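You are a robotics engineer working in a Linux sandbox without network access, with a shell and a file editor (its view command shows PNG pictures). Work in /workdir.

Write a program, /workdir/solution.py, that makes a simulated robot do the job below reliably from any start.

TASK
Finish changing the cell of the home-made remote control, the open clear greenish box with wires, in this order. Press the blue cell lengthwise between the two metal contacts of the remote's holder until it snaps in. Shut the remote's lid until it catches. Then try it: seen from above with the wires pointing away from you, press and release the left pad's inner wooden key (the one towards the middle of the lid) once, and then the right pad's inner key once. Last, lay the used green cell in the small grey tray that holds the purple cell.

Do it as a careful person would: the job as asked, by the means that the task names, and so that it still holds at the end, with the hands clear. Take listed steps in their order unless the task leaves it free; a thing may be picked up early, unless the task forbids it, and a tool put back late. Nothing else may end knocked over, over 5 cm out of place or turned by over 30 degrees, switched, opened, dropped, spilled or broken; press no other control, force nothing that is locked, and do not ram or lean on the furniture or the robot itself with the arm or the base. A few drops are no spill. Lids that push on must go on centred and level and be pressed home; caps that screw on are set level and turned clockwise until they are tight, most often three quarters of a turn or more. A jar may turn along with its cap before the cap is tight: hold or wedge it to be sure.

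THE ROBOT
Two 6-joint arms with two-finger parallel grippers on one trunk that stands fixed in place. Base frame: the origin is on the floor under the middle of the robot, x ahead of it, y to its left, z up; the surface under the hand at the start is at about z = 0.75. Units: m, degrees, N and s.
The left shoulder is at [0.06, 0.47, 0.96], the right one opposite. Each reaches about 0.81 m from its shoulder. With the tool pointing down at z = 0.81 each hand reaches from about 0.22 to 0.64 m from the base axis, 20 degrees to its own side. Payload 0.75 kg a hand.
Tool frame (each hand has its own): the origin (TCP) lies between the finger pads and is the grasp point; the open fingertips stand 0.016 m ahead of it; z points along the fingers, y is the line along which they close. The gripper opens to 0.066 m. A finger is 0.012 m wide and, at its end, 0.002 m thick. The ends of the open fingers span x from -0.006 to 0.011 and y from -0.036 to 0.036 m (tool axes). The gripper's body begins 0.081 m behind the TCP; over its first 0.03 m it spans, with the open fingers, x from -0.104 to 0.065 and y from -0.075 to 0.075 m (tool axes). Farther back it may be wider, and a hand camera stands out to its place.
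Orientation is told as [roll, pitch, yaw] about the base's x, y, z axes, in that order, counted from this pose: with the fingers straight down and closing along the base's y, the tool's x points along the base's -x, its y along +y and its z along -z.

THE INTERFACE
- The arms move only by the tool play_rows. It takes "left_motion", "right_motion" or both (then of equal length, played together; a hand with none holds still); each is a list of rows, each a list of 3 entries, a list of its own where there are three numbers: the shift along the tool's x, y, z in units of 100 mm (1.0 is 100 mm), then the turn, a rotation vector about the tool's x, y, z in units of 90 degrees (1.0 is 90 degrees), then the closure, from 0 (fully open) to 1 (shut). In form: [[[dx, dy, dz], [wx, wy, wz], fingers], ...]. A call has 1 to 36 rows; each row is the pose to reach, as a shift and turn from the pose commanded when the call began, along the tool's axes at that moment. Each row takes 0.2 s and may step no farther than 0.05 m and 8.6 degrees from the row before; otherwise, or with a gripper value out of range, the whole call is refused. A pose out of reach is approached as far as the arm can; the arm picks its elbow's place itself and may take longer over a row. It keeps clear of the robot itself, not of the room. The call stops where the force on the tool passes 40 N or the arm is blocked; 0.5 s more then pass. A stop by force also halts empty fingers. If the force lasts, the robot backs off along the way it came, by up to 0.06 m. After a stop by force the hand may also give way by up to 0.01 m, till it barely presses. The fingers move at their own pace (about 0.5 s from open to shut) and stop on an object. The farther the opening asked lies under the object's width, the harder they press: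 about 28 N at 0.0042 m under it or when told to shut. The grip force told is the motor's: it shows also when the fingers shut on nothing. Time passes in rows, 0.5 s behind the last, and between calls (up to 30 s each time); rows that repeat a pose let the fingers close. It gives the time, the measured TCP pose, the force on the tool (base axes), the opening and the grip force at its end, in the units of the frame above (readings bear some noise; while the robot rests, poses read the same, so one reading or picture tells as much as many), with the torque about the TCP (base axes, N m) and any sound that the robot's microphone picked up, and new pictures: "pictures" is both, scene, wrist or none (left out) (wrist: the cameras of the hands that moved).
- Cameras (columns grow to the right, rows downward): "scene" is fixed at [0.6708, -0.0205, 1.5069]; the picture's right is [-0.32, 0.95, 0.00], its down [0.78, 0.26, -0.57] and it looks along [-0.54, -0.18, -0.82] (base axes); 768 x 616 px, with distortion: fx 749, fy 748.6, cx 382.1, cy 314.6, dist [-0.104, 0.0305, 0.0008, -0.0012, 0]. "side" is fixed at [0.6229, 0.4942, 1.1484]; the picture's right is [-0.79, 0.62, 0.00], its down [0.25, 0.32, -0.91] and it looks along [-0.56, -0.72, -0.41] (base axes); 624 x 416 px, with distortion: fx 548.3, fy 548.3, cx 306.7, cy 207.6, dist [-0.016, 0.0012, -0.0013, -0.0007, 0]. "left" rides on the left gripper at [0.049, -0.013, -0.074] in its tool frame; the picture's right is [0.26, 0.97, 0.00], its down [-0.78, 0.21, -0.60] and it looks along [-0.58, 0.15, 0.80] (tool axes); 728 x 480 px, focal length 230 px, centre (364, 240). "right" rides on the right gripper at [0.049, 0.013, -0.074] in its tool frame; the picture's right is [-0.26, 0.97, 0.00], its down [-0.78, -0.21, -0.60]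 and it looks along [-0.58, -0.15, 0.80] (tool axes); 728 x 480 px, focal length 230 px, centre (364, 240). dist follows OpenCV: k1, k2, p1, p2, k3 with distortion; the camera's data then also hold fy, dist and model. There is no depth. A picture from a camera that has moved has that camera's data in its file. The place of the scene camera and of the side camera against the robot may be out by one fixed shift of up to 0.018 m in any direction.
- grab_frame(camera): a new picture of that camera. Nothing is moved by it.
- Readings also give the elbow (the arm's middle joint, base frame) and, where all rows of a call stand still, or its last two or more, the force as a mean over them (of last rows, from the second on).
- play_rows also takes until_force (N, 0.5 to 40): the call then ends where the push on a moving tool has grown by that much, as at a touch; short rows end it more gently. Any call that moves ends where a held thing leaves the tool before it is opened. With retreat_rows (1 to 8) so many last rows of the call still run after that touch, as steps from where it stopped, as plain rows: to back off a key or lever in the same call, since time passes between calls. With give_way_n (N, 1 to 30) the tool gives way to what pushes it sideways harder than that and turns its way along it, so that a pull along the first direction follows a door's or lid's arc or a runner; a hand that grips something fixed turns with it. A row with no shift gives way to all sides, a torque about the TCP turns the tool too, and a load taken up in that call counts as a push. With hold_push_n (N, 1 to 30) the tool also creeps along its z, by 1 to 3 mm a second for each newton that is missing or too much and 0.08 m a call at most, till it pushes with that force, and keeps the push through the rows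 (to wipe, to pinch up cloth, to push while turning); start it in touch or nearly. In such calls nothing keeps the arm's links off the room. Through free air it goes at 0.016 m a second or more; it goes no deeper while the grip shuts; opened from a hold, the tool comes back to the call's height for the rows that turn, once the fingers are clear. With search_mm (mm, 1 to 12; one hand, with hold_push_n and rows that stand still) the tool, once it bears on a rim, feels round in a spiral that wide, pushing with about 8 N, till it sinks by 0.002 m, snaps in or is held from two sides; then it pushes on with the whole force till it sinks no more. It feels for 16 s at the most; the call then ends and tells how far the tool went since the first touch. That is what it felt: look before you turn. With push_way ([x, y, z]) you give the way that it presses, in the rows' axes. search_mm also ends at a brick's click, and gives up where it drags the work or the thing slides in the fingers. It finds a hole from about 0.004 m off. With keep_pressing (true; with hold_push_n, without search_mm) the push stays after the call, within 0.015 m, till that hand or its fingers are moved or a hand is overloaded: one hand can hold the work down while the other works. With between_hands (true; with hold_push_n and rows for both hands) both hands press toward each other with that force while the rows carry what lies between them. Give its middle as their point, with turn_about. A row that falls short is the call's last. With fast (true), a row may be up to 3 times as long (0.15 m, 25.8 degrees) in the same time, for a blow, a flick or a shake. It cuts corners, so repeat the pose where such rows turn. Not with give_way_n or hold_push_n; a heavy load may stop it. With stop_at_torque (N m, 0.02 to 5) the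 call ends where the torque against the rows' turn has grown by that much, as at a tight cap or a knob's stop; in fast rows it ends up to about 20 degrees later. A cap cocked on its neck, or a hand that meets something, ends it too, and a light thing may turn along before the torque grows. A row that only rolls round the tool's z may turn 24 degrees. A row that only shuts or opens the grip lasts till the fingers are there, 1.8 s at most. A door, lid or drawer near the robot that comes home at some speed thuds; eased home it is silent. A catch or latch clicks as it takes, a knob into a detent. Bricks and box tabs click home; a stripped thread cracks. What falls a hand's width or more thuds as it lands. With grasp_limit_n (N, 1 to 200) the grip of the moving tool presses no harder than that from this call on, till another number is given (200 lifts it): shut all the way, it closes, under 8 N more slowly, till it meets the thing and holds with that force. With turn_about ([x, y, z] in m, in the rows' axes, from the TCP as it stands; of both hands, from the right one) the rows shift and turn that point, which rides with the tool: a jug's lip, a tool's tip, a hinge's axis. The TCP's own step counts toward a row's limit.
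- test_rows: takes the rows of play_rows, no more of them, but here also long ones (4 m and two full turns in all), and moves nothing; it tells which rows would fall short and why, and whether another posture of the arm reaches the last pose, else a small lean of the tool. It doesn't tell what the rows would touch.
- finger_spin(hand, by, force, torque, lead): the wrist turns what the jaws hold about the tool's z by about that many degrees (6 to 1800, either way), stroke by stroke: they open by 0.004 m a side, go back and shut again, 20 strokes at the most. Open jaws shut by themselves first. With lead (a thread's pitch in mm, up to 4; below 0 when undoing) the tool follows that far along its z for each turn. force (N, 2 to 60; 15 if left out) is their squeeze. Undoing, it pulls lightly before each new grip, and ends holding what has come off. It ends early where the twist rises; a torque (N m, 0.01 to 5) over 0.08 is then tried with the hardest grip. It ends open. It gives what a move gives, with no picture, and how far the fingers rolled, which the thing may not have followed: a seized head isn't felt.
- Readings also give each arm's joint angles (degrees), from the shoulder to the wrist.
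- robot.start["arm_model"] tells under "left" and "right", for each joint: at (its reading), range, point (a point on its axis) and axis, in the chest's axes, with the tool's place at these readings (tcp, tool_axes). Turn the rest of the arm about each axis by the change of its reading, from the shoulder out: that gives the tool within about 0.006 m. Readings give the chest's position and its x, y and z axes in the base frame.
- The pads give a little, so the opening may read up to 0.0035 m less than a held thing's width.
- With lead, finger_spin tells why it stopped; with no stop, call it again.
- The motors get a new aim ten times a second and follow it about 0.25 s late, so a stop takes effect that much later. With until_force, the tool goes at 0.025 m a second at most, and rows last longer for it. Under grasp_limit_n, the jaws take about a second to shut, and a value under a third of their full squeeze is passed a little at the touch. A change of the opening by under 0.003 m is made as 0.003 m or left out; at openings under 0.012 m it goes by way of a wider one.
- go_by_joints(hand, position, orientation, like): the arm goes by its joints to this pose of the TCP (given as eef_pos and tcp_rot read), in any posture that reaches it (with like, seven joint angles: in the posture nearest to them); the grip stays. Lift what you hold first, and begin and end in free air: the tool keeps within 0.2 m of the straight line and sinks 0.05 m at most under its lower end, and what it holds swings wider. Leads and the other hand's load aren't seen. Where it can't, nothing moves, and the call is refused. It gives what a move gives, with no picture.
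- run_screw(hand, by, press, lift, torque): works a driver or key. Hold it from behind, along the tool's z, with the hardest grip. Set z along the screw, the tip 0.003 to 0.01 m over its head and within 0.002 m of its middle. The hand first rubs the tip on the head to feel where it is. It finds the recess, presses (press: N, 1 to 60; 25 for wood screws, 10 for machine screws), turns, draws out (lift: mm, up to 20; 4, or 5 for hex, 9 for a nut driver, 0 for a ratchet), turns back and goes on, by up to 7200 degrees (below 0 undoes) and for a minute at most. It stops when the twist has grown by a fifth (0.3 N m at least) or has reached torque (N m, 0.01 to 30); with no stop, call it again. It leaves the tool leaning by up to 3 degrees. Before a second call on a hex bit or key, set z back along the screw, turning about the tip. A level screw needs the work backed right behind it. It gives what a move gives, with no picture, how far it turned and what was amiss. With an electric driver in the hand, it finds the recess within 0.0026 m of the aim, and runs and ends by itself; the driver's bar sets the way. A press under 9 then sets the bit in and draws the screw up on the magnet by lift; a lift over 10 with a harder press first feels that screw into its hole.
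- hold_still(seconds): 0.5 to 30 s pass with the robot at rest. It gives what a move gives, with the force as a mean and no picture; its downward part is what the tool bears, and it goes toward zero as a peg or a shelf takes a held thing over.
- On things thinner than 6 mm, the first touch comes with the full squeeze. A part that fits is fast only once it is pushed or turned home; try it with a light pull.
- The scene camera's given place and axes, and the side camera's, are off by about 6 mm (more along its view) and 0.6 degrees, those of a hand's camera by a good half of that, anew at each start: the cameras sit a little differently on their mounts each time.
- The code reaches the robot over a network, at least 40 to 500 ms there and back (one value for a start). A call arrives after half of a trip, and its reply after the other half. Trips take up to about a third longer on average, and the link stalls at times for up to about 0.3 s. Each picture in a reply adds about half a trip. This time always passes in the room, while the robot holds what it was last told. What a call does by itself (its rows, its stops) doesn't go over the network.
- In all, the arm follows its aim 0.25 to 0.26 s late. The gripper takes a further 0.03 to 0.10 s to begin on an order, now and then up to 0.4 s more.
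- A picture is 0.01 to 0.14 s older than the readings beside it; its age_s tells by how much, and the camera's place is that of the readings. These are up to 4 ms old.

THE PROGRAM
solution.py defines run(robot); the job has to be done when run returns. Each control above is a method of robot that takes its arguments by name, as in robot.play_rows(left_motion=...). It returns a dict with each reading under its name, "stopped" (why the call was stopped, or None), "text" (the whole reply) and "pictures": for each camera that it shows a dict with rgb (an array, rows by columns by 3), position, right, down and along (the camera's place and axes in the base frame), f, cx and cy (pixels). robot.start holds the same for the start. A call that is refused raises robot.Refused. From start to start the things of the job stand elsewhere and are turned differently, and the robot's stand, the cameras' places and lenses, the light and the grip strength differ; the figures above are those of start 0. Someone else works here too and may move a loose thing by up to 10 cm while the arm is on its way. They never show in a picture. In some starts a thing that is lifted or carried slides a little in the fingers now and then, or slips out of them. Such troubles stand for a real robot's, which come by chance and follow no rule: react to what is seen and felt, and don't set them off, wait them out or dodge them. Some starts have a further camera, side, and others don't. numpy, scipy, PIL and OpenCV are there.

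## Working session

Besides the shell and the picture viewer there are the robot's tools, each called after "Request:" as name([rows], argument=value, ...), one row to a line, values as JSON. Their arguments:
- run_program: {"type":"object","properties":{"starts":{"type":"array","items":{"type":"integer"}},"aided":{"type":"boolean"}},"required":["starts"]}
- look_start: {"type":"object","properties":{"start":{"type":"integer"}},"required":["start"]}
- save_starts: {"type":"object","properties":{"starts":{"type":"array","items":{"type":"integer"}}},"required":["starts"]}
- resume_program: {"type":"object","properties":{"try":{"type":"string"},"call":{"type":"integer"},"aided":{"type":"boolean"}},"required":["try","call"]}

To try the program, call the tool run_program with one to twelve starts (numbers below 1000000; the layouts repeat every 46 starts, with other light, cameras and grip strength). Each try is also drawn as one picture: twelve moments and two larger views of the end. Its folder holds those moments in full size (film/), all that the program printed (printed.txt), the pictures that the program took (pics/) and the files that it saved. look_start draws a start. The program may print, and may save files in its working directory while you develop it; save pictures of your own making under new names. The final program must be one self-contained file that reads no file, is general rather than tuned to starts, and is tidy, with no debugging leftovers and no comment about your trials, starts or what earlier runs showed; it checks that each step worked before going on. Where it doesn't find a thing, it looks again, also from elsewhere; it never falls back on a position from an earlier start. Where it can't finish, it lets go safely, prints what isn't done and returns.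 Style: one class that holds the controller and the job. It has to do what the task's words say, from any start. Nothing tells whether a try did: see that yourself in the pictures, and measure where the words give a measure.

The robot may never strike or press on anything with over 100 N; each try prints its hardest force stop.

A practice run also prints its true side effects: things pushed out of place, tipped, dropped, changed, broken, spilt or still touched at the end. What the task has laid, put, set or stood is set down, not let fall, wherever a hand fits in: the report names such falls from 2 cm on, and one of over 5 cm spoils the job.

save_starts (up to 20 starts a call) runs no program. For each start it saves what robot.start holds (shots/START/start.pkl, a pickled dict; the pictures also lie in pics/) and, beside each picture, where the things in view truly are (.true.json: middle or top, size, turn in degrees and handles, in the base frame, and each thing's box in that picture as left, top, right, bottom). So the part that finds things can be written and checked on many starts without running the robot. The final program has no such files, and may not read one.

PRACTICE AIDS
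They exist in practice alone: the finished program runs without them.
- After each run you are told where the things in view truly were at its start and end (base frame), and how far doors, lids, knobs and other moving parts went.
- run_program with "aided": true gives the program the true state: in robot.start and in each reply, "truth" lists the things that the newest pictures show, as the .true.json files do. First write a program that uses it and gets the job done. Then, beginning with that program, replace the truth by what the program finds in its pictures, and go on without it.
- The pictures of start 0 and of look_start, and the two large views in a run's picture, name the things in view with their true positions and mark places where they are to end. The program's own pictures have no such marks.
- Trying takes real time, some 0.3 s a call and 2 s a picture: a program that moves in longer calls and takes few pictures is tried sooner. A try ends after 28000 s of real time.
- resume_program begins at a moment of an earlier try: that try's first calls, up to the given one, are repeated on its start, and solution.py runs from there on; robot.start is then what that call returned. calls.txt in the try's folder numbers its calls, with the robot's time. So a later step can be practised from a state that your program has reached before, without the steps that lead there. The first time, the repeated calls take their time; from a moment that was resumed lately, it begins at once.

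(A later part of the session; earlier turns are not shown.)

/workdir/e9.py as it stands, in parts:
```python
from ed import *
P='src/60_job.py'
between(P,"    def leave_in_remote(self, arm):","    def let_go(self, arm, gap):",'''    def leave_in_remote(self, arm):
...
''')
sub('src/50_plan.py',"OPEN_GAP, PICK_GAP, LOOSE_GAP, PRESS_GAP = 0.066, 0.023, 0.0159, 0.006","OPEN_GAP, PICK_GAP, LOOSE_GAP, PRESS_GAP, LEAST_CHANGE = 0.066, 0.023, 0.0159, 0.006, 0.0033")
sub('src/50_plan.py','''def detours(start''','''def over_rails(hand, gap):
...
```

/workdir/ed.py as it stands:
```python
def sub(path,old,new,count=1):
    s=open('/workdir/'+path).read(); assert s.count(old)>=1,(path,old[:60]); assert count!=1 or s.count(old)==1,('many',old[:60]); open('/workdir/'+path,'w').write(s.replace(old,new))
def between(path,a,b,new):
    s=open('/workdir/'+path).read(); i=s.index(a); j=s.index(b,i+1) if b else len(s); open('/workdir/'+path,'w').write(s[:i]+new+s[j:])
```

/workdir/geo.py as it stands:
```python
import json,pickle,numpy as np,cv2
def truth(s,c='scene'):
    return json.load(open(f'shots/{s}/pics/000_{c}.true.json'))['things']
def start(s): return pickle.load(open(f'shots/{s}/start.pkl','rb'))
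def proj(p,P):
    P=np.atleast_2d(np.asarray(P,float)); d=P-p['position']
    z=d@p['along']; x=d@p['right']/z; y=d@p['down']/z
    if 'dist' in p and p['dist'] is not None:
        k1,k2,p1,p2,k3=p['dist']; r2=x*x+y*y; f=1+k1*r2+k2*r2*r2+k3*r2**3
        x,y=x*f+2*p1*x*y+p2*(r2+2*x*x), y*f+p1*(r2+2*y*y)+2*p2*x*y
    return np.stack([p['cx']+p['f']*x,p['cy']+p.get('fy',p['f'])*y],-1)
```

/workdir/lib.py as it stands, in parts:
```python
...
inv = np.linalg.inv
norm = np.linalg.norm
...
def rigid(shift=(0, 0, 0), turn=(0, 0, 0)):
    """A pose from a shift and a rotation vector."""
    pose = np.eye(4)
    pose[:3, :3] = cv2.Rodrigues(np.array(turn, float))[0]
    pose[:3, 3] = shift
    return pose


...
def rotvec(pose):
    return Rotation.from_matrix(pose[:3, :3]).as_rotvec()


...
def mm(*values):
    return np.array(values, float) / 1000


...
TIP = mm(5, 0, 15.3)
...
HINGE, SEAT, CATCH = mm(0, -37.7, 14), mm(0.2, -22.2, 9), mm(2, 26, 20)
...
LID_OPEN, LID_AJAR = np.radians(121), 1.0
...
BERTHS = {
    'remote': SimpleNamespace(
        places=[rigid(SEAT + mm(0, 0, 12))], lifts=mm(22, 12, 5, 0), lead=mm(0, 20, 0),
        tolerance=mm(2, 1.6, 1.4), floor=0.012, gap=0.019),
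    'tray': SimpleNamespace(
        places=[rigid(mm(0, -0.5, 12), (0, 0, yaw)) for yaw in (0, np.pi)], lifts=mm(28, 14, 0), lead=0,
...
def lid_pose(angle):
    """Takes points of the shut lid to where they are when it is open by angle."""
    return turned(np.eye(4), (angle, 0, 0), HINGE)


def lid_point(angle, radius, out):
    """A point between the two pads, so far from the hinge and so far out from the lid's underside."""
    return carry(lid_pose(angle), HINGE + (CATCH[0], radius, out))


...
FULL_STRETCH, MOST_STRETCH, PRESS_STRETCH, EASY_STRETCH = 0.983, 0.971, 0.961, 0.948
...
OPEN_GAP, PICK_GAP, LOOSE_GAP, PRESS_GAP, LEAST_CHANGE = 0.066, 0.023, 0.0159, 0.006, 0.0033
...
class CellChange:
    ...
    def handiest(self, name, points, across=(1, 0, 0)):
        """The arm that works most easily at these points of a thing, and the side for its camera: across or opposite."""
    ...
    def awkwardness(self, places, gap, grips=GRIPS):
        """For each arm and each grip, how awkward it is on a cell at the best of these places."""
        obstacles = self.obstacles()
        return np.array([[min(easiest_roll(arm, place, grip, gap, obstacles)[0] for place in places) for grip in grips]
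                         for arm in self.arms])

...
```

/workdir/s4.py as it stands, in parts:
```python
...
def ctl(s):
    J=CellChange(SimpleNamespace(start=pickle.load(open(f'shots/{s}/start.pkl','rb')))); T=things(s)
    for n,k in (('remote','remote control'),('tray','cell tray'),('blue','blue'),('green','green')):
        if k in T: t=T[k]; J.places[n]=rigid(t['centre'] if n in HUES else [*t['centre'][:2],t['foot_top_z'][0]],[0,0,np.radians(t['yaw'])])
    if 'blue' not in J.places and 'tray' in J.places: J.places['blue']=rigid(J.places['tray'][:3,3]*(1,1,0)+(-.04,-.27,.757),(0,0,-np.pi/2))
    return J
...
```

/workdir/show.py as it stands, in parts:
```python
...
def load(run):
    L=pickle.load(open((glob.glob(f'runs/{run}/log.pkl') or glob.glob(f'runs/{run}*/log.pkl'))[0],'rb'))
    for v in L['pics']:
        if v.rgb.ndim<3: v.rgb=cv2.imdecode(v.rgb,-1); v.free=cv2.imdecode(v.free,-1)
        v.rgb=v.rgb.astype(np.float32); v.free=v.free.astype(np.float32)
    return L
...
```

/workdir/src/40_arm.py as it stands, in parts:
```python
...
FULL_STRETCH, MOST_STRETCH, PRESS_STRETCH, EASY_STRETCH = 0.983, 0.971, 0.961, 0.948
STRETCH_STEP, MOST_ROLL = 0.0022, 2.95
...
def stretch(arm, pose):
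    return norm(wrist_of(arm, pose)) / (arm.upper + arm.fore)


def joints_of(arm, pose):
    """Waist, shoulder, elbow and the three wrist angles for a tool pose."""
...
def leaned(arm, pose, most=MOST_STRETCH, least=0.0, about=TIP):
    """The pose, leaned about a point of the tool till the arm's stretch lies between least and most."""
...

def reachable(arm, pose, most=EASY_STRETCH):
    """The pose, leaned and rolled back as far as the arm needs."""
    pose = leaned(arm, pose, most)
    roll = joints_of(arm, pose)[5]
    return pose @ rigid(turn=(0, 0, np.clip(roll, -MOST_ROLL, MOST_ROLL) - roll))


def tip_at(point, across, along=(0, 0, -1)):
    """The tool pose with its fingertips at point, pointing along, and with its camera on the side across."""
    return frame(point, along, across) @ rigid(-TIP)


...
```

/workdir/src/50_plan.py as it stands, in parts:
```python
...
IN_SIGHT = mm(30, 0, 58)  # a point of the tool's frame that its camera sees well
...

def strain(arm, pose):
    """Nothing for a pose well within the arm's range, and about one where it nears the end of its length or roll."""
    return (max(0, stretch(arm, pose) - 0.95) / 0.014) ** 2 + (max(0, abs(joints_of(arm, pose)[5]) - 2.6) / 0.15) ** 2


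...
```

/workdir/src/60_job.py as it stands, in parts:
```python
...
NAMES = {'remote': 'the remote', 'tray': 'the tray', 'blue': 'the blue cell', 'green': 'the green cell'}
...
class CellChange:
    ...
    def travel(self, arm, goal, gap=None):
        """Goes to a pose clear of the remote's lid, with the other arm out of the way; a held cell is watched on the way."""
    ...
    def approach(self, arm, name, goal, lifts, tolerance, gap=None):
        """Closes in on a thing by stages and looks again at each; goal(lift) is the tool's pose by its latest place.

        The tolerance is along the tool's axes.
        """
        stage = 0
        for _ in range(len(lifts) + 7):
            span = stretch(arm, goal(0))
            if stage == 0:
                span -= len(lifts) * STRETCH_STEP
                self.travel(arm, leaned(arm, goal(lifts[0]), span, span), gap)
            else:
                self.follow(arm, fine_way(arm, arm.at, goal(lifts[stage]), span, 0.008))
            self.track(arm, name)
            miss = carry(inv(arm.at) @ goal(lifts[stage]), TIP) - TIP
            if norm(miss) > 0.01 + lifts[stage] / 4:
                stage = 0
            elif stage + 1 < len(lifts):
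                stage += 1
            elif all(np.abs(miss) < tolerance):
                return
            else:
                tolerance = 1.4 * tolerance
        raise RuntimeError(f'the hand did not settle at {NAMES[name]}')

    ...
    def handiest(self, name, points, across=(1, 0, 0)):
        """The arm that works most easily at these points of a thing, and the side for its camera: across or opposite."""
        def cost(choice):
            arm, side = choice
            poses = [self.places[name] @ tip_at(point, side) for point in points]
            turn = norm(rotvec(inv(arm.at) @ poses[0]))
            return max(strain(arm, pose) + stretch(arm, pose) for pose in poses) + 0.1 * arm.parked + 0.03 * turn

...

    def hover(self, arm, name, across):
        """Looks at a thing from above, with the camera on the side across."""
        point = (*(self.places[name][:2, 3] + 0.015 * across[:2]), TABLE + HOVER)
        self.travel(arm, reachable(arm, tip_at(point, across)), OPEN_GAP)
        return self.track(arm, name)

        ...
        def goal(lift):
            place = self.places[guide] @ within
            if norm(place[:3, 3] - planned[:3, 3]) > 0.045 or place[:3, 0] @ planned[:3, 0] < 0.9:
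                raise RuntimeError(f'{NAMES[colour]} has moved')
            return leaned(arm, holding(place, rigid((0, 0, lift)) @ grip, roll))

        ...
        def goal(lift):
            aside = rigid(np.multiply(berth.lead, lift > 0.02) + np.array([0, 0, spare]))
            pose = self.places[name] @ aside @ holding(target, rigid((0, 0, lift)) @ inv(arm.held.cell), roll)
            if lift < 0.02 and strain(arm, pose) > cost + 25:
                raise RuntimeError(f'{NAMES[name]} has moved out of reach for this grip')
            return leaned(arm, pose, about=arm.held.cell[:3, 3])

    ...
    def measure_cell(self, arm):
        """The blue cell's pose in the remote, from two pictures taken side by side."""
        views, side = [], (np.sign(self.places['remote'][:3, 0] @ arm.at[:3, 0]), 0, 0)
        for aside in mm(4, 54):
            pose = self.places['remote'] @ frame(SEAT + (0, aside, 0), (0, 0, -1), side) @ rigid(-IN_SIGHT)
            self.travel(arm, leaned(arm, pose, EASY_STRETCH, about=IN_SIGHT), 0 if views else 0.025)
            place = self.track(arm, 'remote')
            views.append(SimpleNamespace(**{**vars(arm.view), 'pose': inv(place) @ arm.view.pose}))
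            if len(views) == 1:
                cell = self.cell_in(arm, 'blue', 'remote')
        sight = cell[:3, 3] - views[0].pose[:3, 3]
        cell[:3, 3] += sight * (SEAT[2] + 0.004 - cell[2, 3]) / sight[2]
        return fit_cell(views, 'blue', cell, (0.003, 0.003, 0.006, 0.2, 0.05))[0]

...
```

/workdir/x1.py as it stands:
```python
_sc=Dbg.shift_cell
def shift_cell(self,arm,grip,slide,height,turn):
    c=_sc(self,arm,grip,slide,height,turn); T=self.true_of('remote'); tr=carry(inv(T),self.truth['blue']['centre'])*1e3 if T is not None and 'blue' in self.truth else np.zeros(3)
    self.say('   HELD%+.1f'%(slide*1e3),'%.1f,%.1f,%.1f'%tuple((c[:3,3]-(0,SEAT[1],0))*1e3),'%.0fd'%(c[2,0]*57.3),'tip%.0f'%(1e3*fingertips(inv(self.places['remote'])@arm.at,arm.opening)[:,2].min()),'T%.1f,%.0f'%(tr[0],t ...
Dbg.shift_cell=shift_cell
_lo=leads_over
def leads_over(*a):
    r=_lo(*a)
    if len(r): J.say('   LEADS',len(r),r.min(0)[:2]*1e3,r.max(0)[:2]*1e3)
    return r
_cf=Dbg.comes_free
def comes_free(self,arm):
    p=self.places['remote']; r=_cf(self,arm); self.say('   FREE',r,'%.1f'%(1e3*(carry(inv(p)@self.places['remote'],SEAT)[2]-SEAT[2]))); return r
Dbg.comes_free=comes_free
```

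```bash
cd /workdir; python - <<'EOF'
from ed import *
P='src/60_job.py'
between(P,"        def cost(choice):\n            arm, side = choice","    def hover(",'''        def poses(side):
            return [self.places[name] @ tip_at(point, side) for point in points]

        def twist(side):
            rolls = [abs(joints_of(arm, leaned(arm, pose))[5]) for pose in poses(side)]
            return max(rolls) + 0.15 * norm(rotvec(inv(arm.at) @ poses(side)[0]))

        arm = min(self.arms, key=lambda arm: 0.1 * arm.parked + max(
            stretch(arm, pose) + overreach(arm, pose) for pose in poses(across)))
        return arm, min(np.outer((1, -1), across), key=twist)

''')
sub('src/50_plan.py','''def strain(arm, pose):
    """Nothing for a pose well within the arm's range, and about one where it nears the end of its length or roll."""
    return (max(0, stretch(arm, pose) - 0.95) / 0.014) ** 2 + (max(0, abs(joints_of(arm, pose)[5]) - 2.6) / 0.15) ** 2
''','''def overreach(arm, pose):
    return (max(0, stretch(arm, pose) - 0.95) / 0.014) ** 2


def strain(arm, pose):
    """Nothing for a pose well within the arm's range, and about one where it nears the end of its length or roll."""
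    return overreach(arm, pose) + (max(0, abs(joints_of(arm, pose)[5]) - 2.5) / 0.15) ** 2
''')
between('src/40_arm.py',"def reachable(","def tip_at(",'''def reachable(arm, pose, most=EASY_STRETCH, about=TIP):
    """The pose, leaned and rolled back as far as the arm needs."""
    pose = leaned(arm, pose, most, about=about)
    roll = joints_of(arm, pose)[5]
    allowed = roll if abs(roll) < MOST_ROLL else np.copysign(MOST_ROLL, joints_of(arm, arm.at)[5])
    return pose @ rigid(turn=(0, 0, allowed - roll))


''')
sub(P,"self.travel(arm, leaned(arm, pose, EASY_STRETCH, about=IN_SIGHT), 0 if views else 0.025)","self.travel(arm, reachable(arm, pose, about=IN_SIGHT), 0 if views else 0.025)")
sub(P,'''            span = stretch(arm, goal(0))
            if stage == 0:''','''            span = stretch(arm, goal(0))
            if abs(joints_of(arm, goal(0))[5]) > MOST_ROLL:
                raise RuntimeError(f'the wrist cannot turn far enough for {NAMES[name]}')
            if stage == 0:''')
EOF
./build.sh dbg.py x1.py; python - <<'EOF'
import pickle
st=pickle.load(open('/workdir/shots/0/start.pkl','rb'))
print(st['arm_model']['left']['range'], st['arm_model']['left']['at'])
EOF
cat s4.py
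```

```text
[[-175.0, 175.0], [-104.0, 70.0], [0.0, 0.0], [2.0, 178.0], [-175.0, 175.0], [-105.0, 126.0], [-175.0, 175.0]] [54.19, 27.92, 0.0, 59.16, 0.01, 93.78, 54.04]
from show import *
import json,glob
from geo import truth
def things(s):
    T={}
    for f in glob.glob(f'shots/{s}/pics/*.true.json'):
        d=json.load(open(f)); d=d if isinstance(d,list) else d.get('things',d)
        for t in d:
            n=t['name']
            if n=='lithium cell': n='purple' if t['centre'][2]>.759 and t['centre'][1]>0.03 and abs(t['yaw']+89)<3 else 'blue' if t['yaw']==-90 and t['centre'][1]<0 else 'green'
            if 'centre' in t: T[n]=t
    return T
def ctl(s):
    J=CellChange(SimpleNamespace(start=pickle.load(open(f'shots/{s}/start.pkl','rb')))); T=things(s)
    for n,k in (('remote','remote control'),('tray','cell tray'),('blue','blue'),('green','green')):
        if k in T: t=T[k]; J.places[n]=rigid(t['centre'] if n in HUES else [*t['centre'][:2],t['foot_top_z'][0]],[0,0,np.radians(t['yaw'])])
    if 'blue' not in J.places and 'tray' in J.places: J.places['blue']=rigid(J.places['tray'][:3,3]*(1,1,0)+(-.04,-.27,.757),(0,0,-np.pi/2))
    return J
if __name__=='__main__':
  for s in (0,5,7,9,10,11,13,14,19,21,22,25,29,30,33,34,36,38):
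    J=ctl(s); P=J.places
    if 'blue' not in P: print(s,'no blue'); continue
    here=J.awkwardness([P['blue']],PICK_GAP); there=J.awkwardness([P['remote']@p for p in BERTHS['remote'].places],.019)
    J.lid=0; g=J.awkwardness([P['green']],PICK_GAP).min() if 'green' in P else -1
    print(s,'blue in R',carry(inv(P['remote']),P['blue'][:3,3])[:2].__mul__(1e3).round(),'here %.1f there %.1f both %.1f green %.1f'%(here.min(),there.min(),(here+there).min(),g),end=' | ' if s%2==0 else '\n')
```

```bash
cd /workdir; cat > t9.py <<'EOF'
from s4 import *
for s in range(40):
    J=ctl(s); P=J.places
    if 'remote' not in P: print(s,'-',end=' | '); continue
    arm,side=J.handiest('remote',[lid_point(LID_OPEN,0.06,0.01),CATCH])
    end=P['remote']@lid_pose(np.radians(80))@tip_at(HINGE+mm(2,36,3),side,(0,-1,0))
    r=joints_of(arm,leaned(arm,end,PRESS_STRETCH))[5]
    o=''
    if 'blue' in P:
        here=J.awkwardness([P['blue']],PICK_GAP); there=J.awkwardness([P['remote']@p for p in BERTHS['remote'].places],.019)
        o='%.1f+%.1f=%.1f%s'%(here.min(),there.min(),(here+there).min(),' RELAY'*bool((here+there).min()>here.min()+there.min()+2.5))
    print(s,arm.name[0],'%.1f'%r,o,end=' | ' if s%4!=3 else '\n')
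EOF
python t9.py; (for i in $(seq 1 200); do echo "$(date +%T) $(free -m | awk '/Mem/{print $3,$7}')"; sleep 10; done > mem.txt 2>&1 &) 
```

```text
0 r -1.0 0.0+0.4=0.4 | 1 l 0.4 0.0+1.9=4.3 | 2 l -0.1 0.0+0.5=29.1 RELAY | 3 l -0.6 0.0+0.7=1.1
4 r -0.8 0.0+0.4=0.4 | 5 r 0.1 0.0+0.4=0.4 | 6 l -0.6 0.0+2.5=6.6 RELAY | 7 l 0.5 0.0+1.4=4.9 RELAY
8 r 1.2 0.0+0.4=0.4 | 9 l 0.6  | 10 r 0.7 0.0+0.4=0.4 | 11 l -1.2 0.0+0.4=0.5
12 r -1.0 7.7+0.4=8.8 | 13 r 0.9 0.5+0.4=1.0 | 14 r 1.3 0.0+0.4=0.4 | 15 r 0.8 0.0+1.5=3.6
16 l -0.9 0.0+3.2=7.6 RELAY | 17 l -1.0 0.0+0.4=1.3 | 18 r 0.5 0.0+0.4=0.4 | 19 r -0.8 0.0+0.4=0.4
20 l -0.7 0.0+0.5=7.1 RELAY | 21 l -0.7 0.0+1.3=4.4 RELAY | 22 r 0.0 0.0+0.4=0.8 | 23 l -0.9 0.0+0.8=8.7 RELAY
24 r 0.3 0.0+0.4=0.4 | 25 l 0.3 0.0+2.0=6.5 RELAY | 26 r -1.1 0.9+0.4=2.5 | 27 l 0.7 0.0+0.8=6.5 RELAY
28 l -1.5 0.0+5.9=11.7 RELAY | 29 l 0.0 0.0+2.3=6.5 RELAY | 30 r -0.4 0.0+0.4=0.4 | 31 r -1.1 0.0+0.8=0.8
32 r -0.1 0.0+0.5=0.5 | 33 l -1.5 0.0+0.8=4.8 RELAY | 34 r 1.2 0.0+0.8=0.8 | 35 r 1.0 0.0+0.4=0.4
36 r -0.7 2.0+0.4=3.7 | 37 l -0.2 0.0+0.5=0.5 | 38 r -1.1  | 39 r 1.6 0.0+0.5=0.5
```

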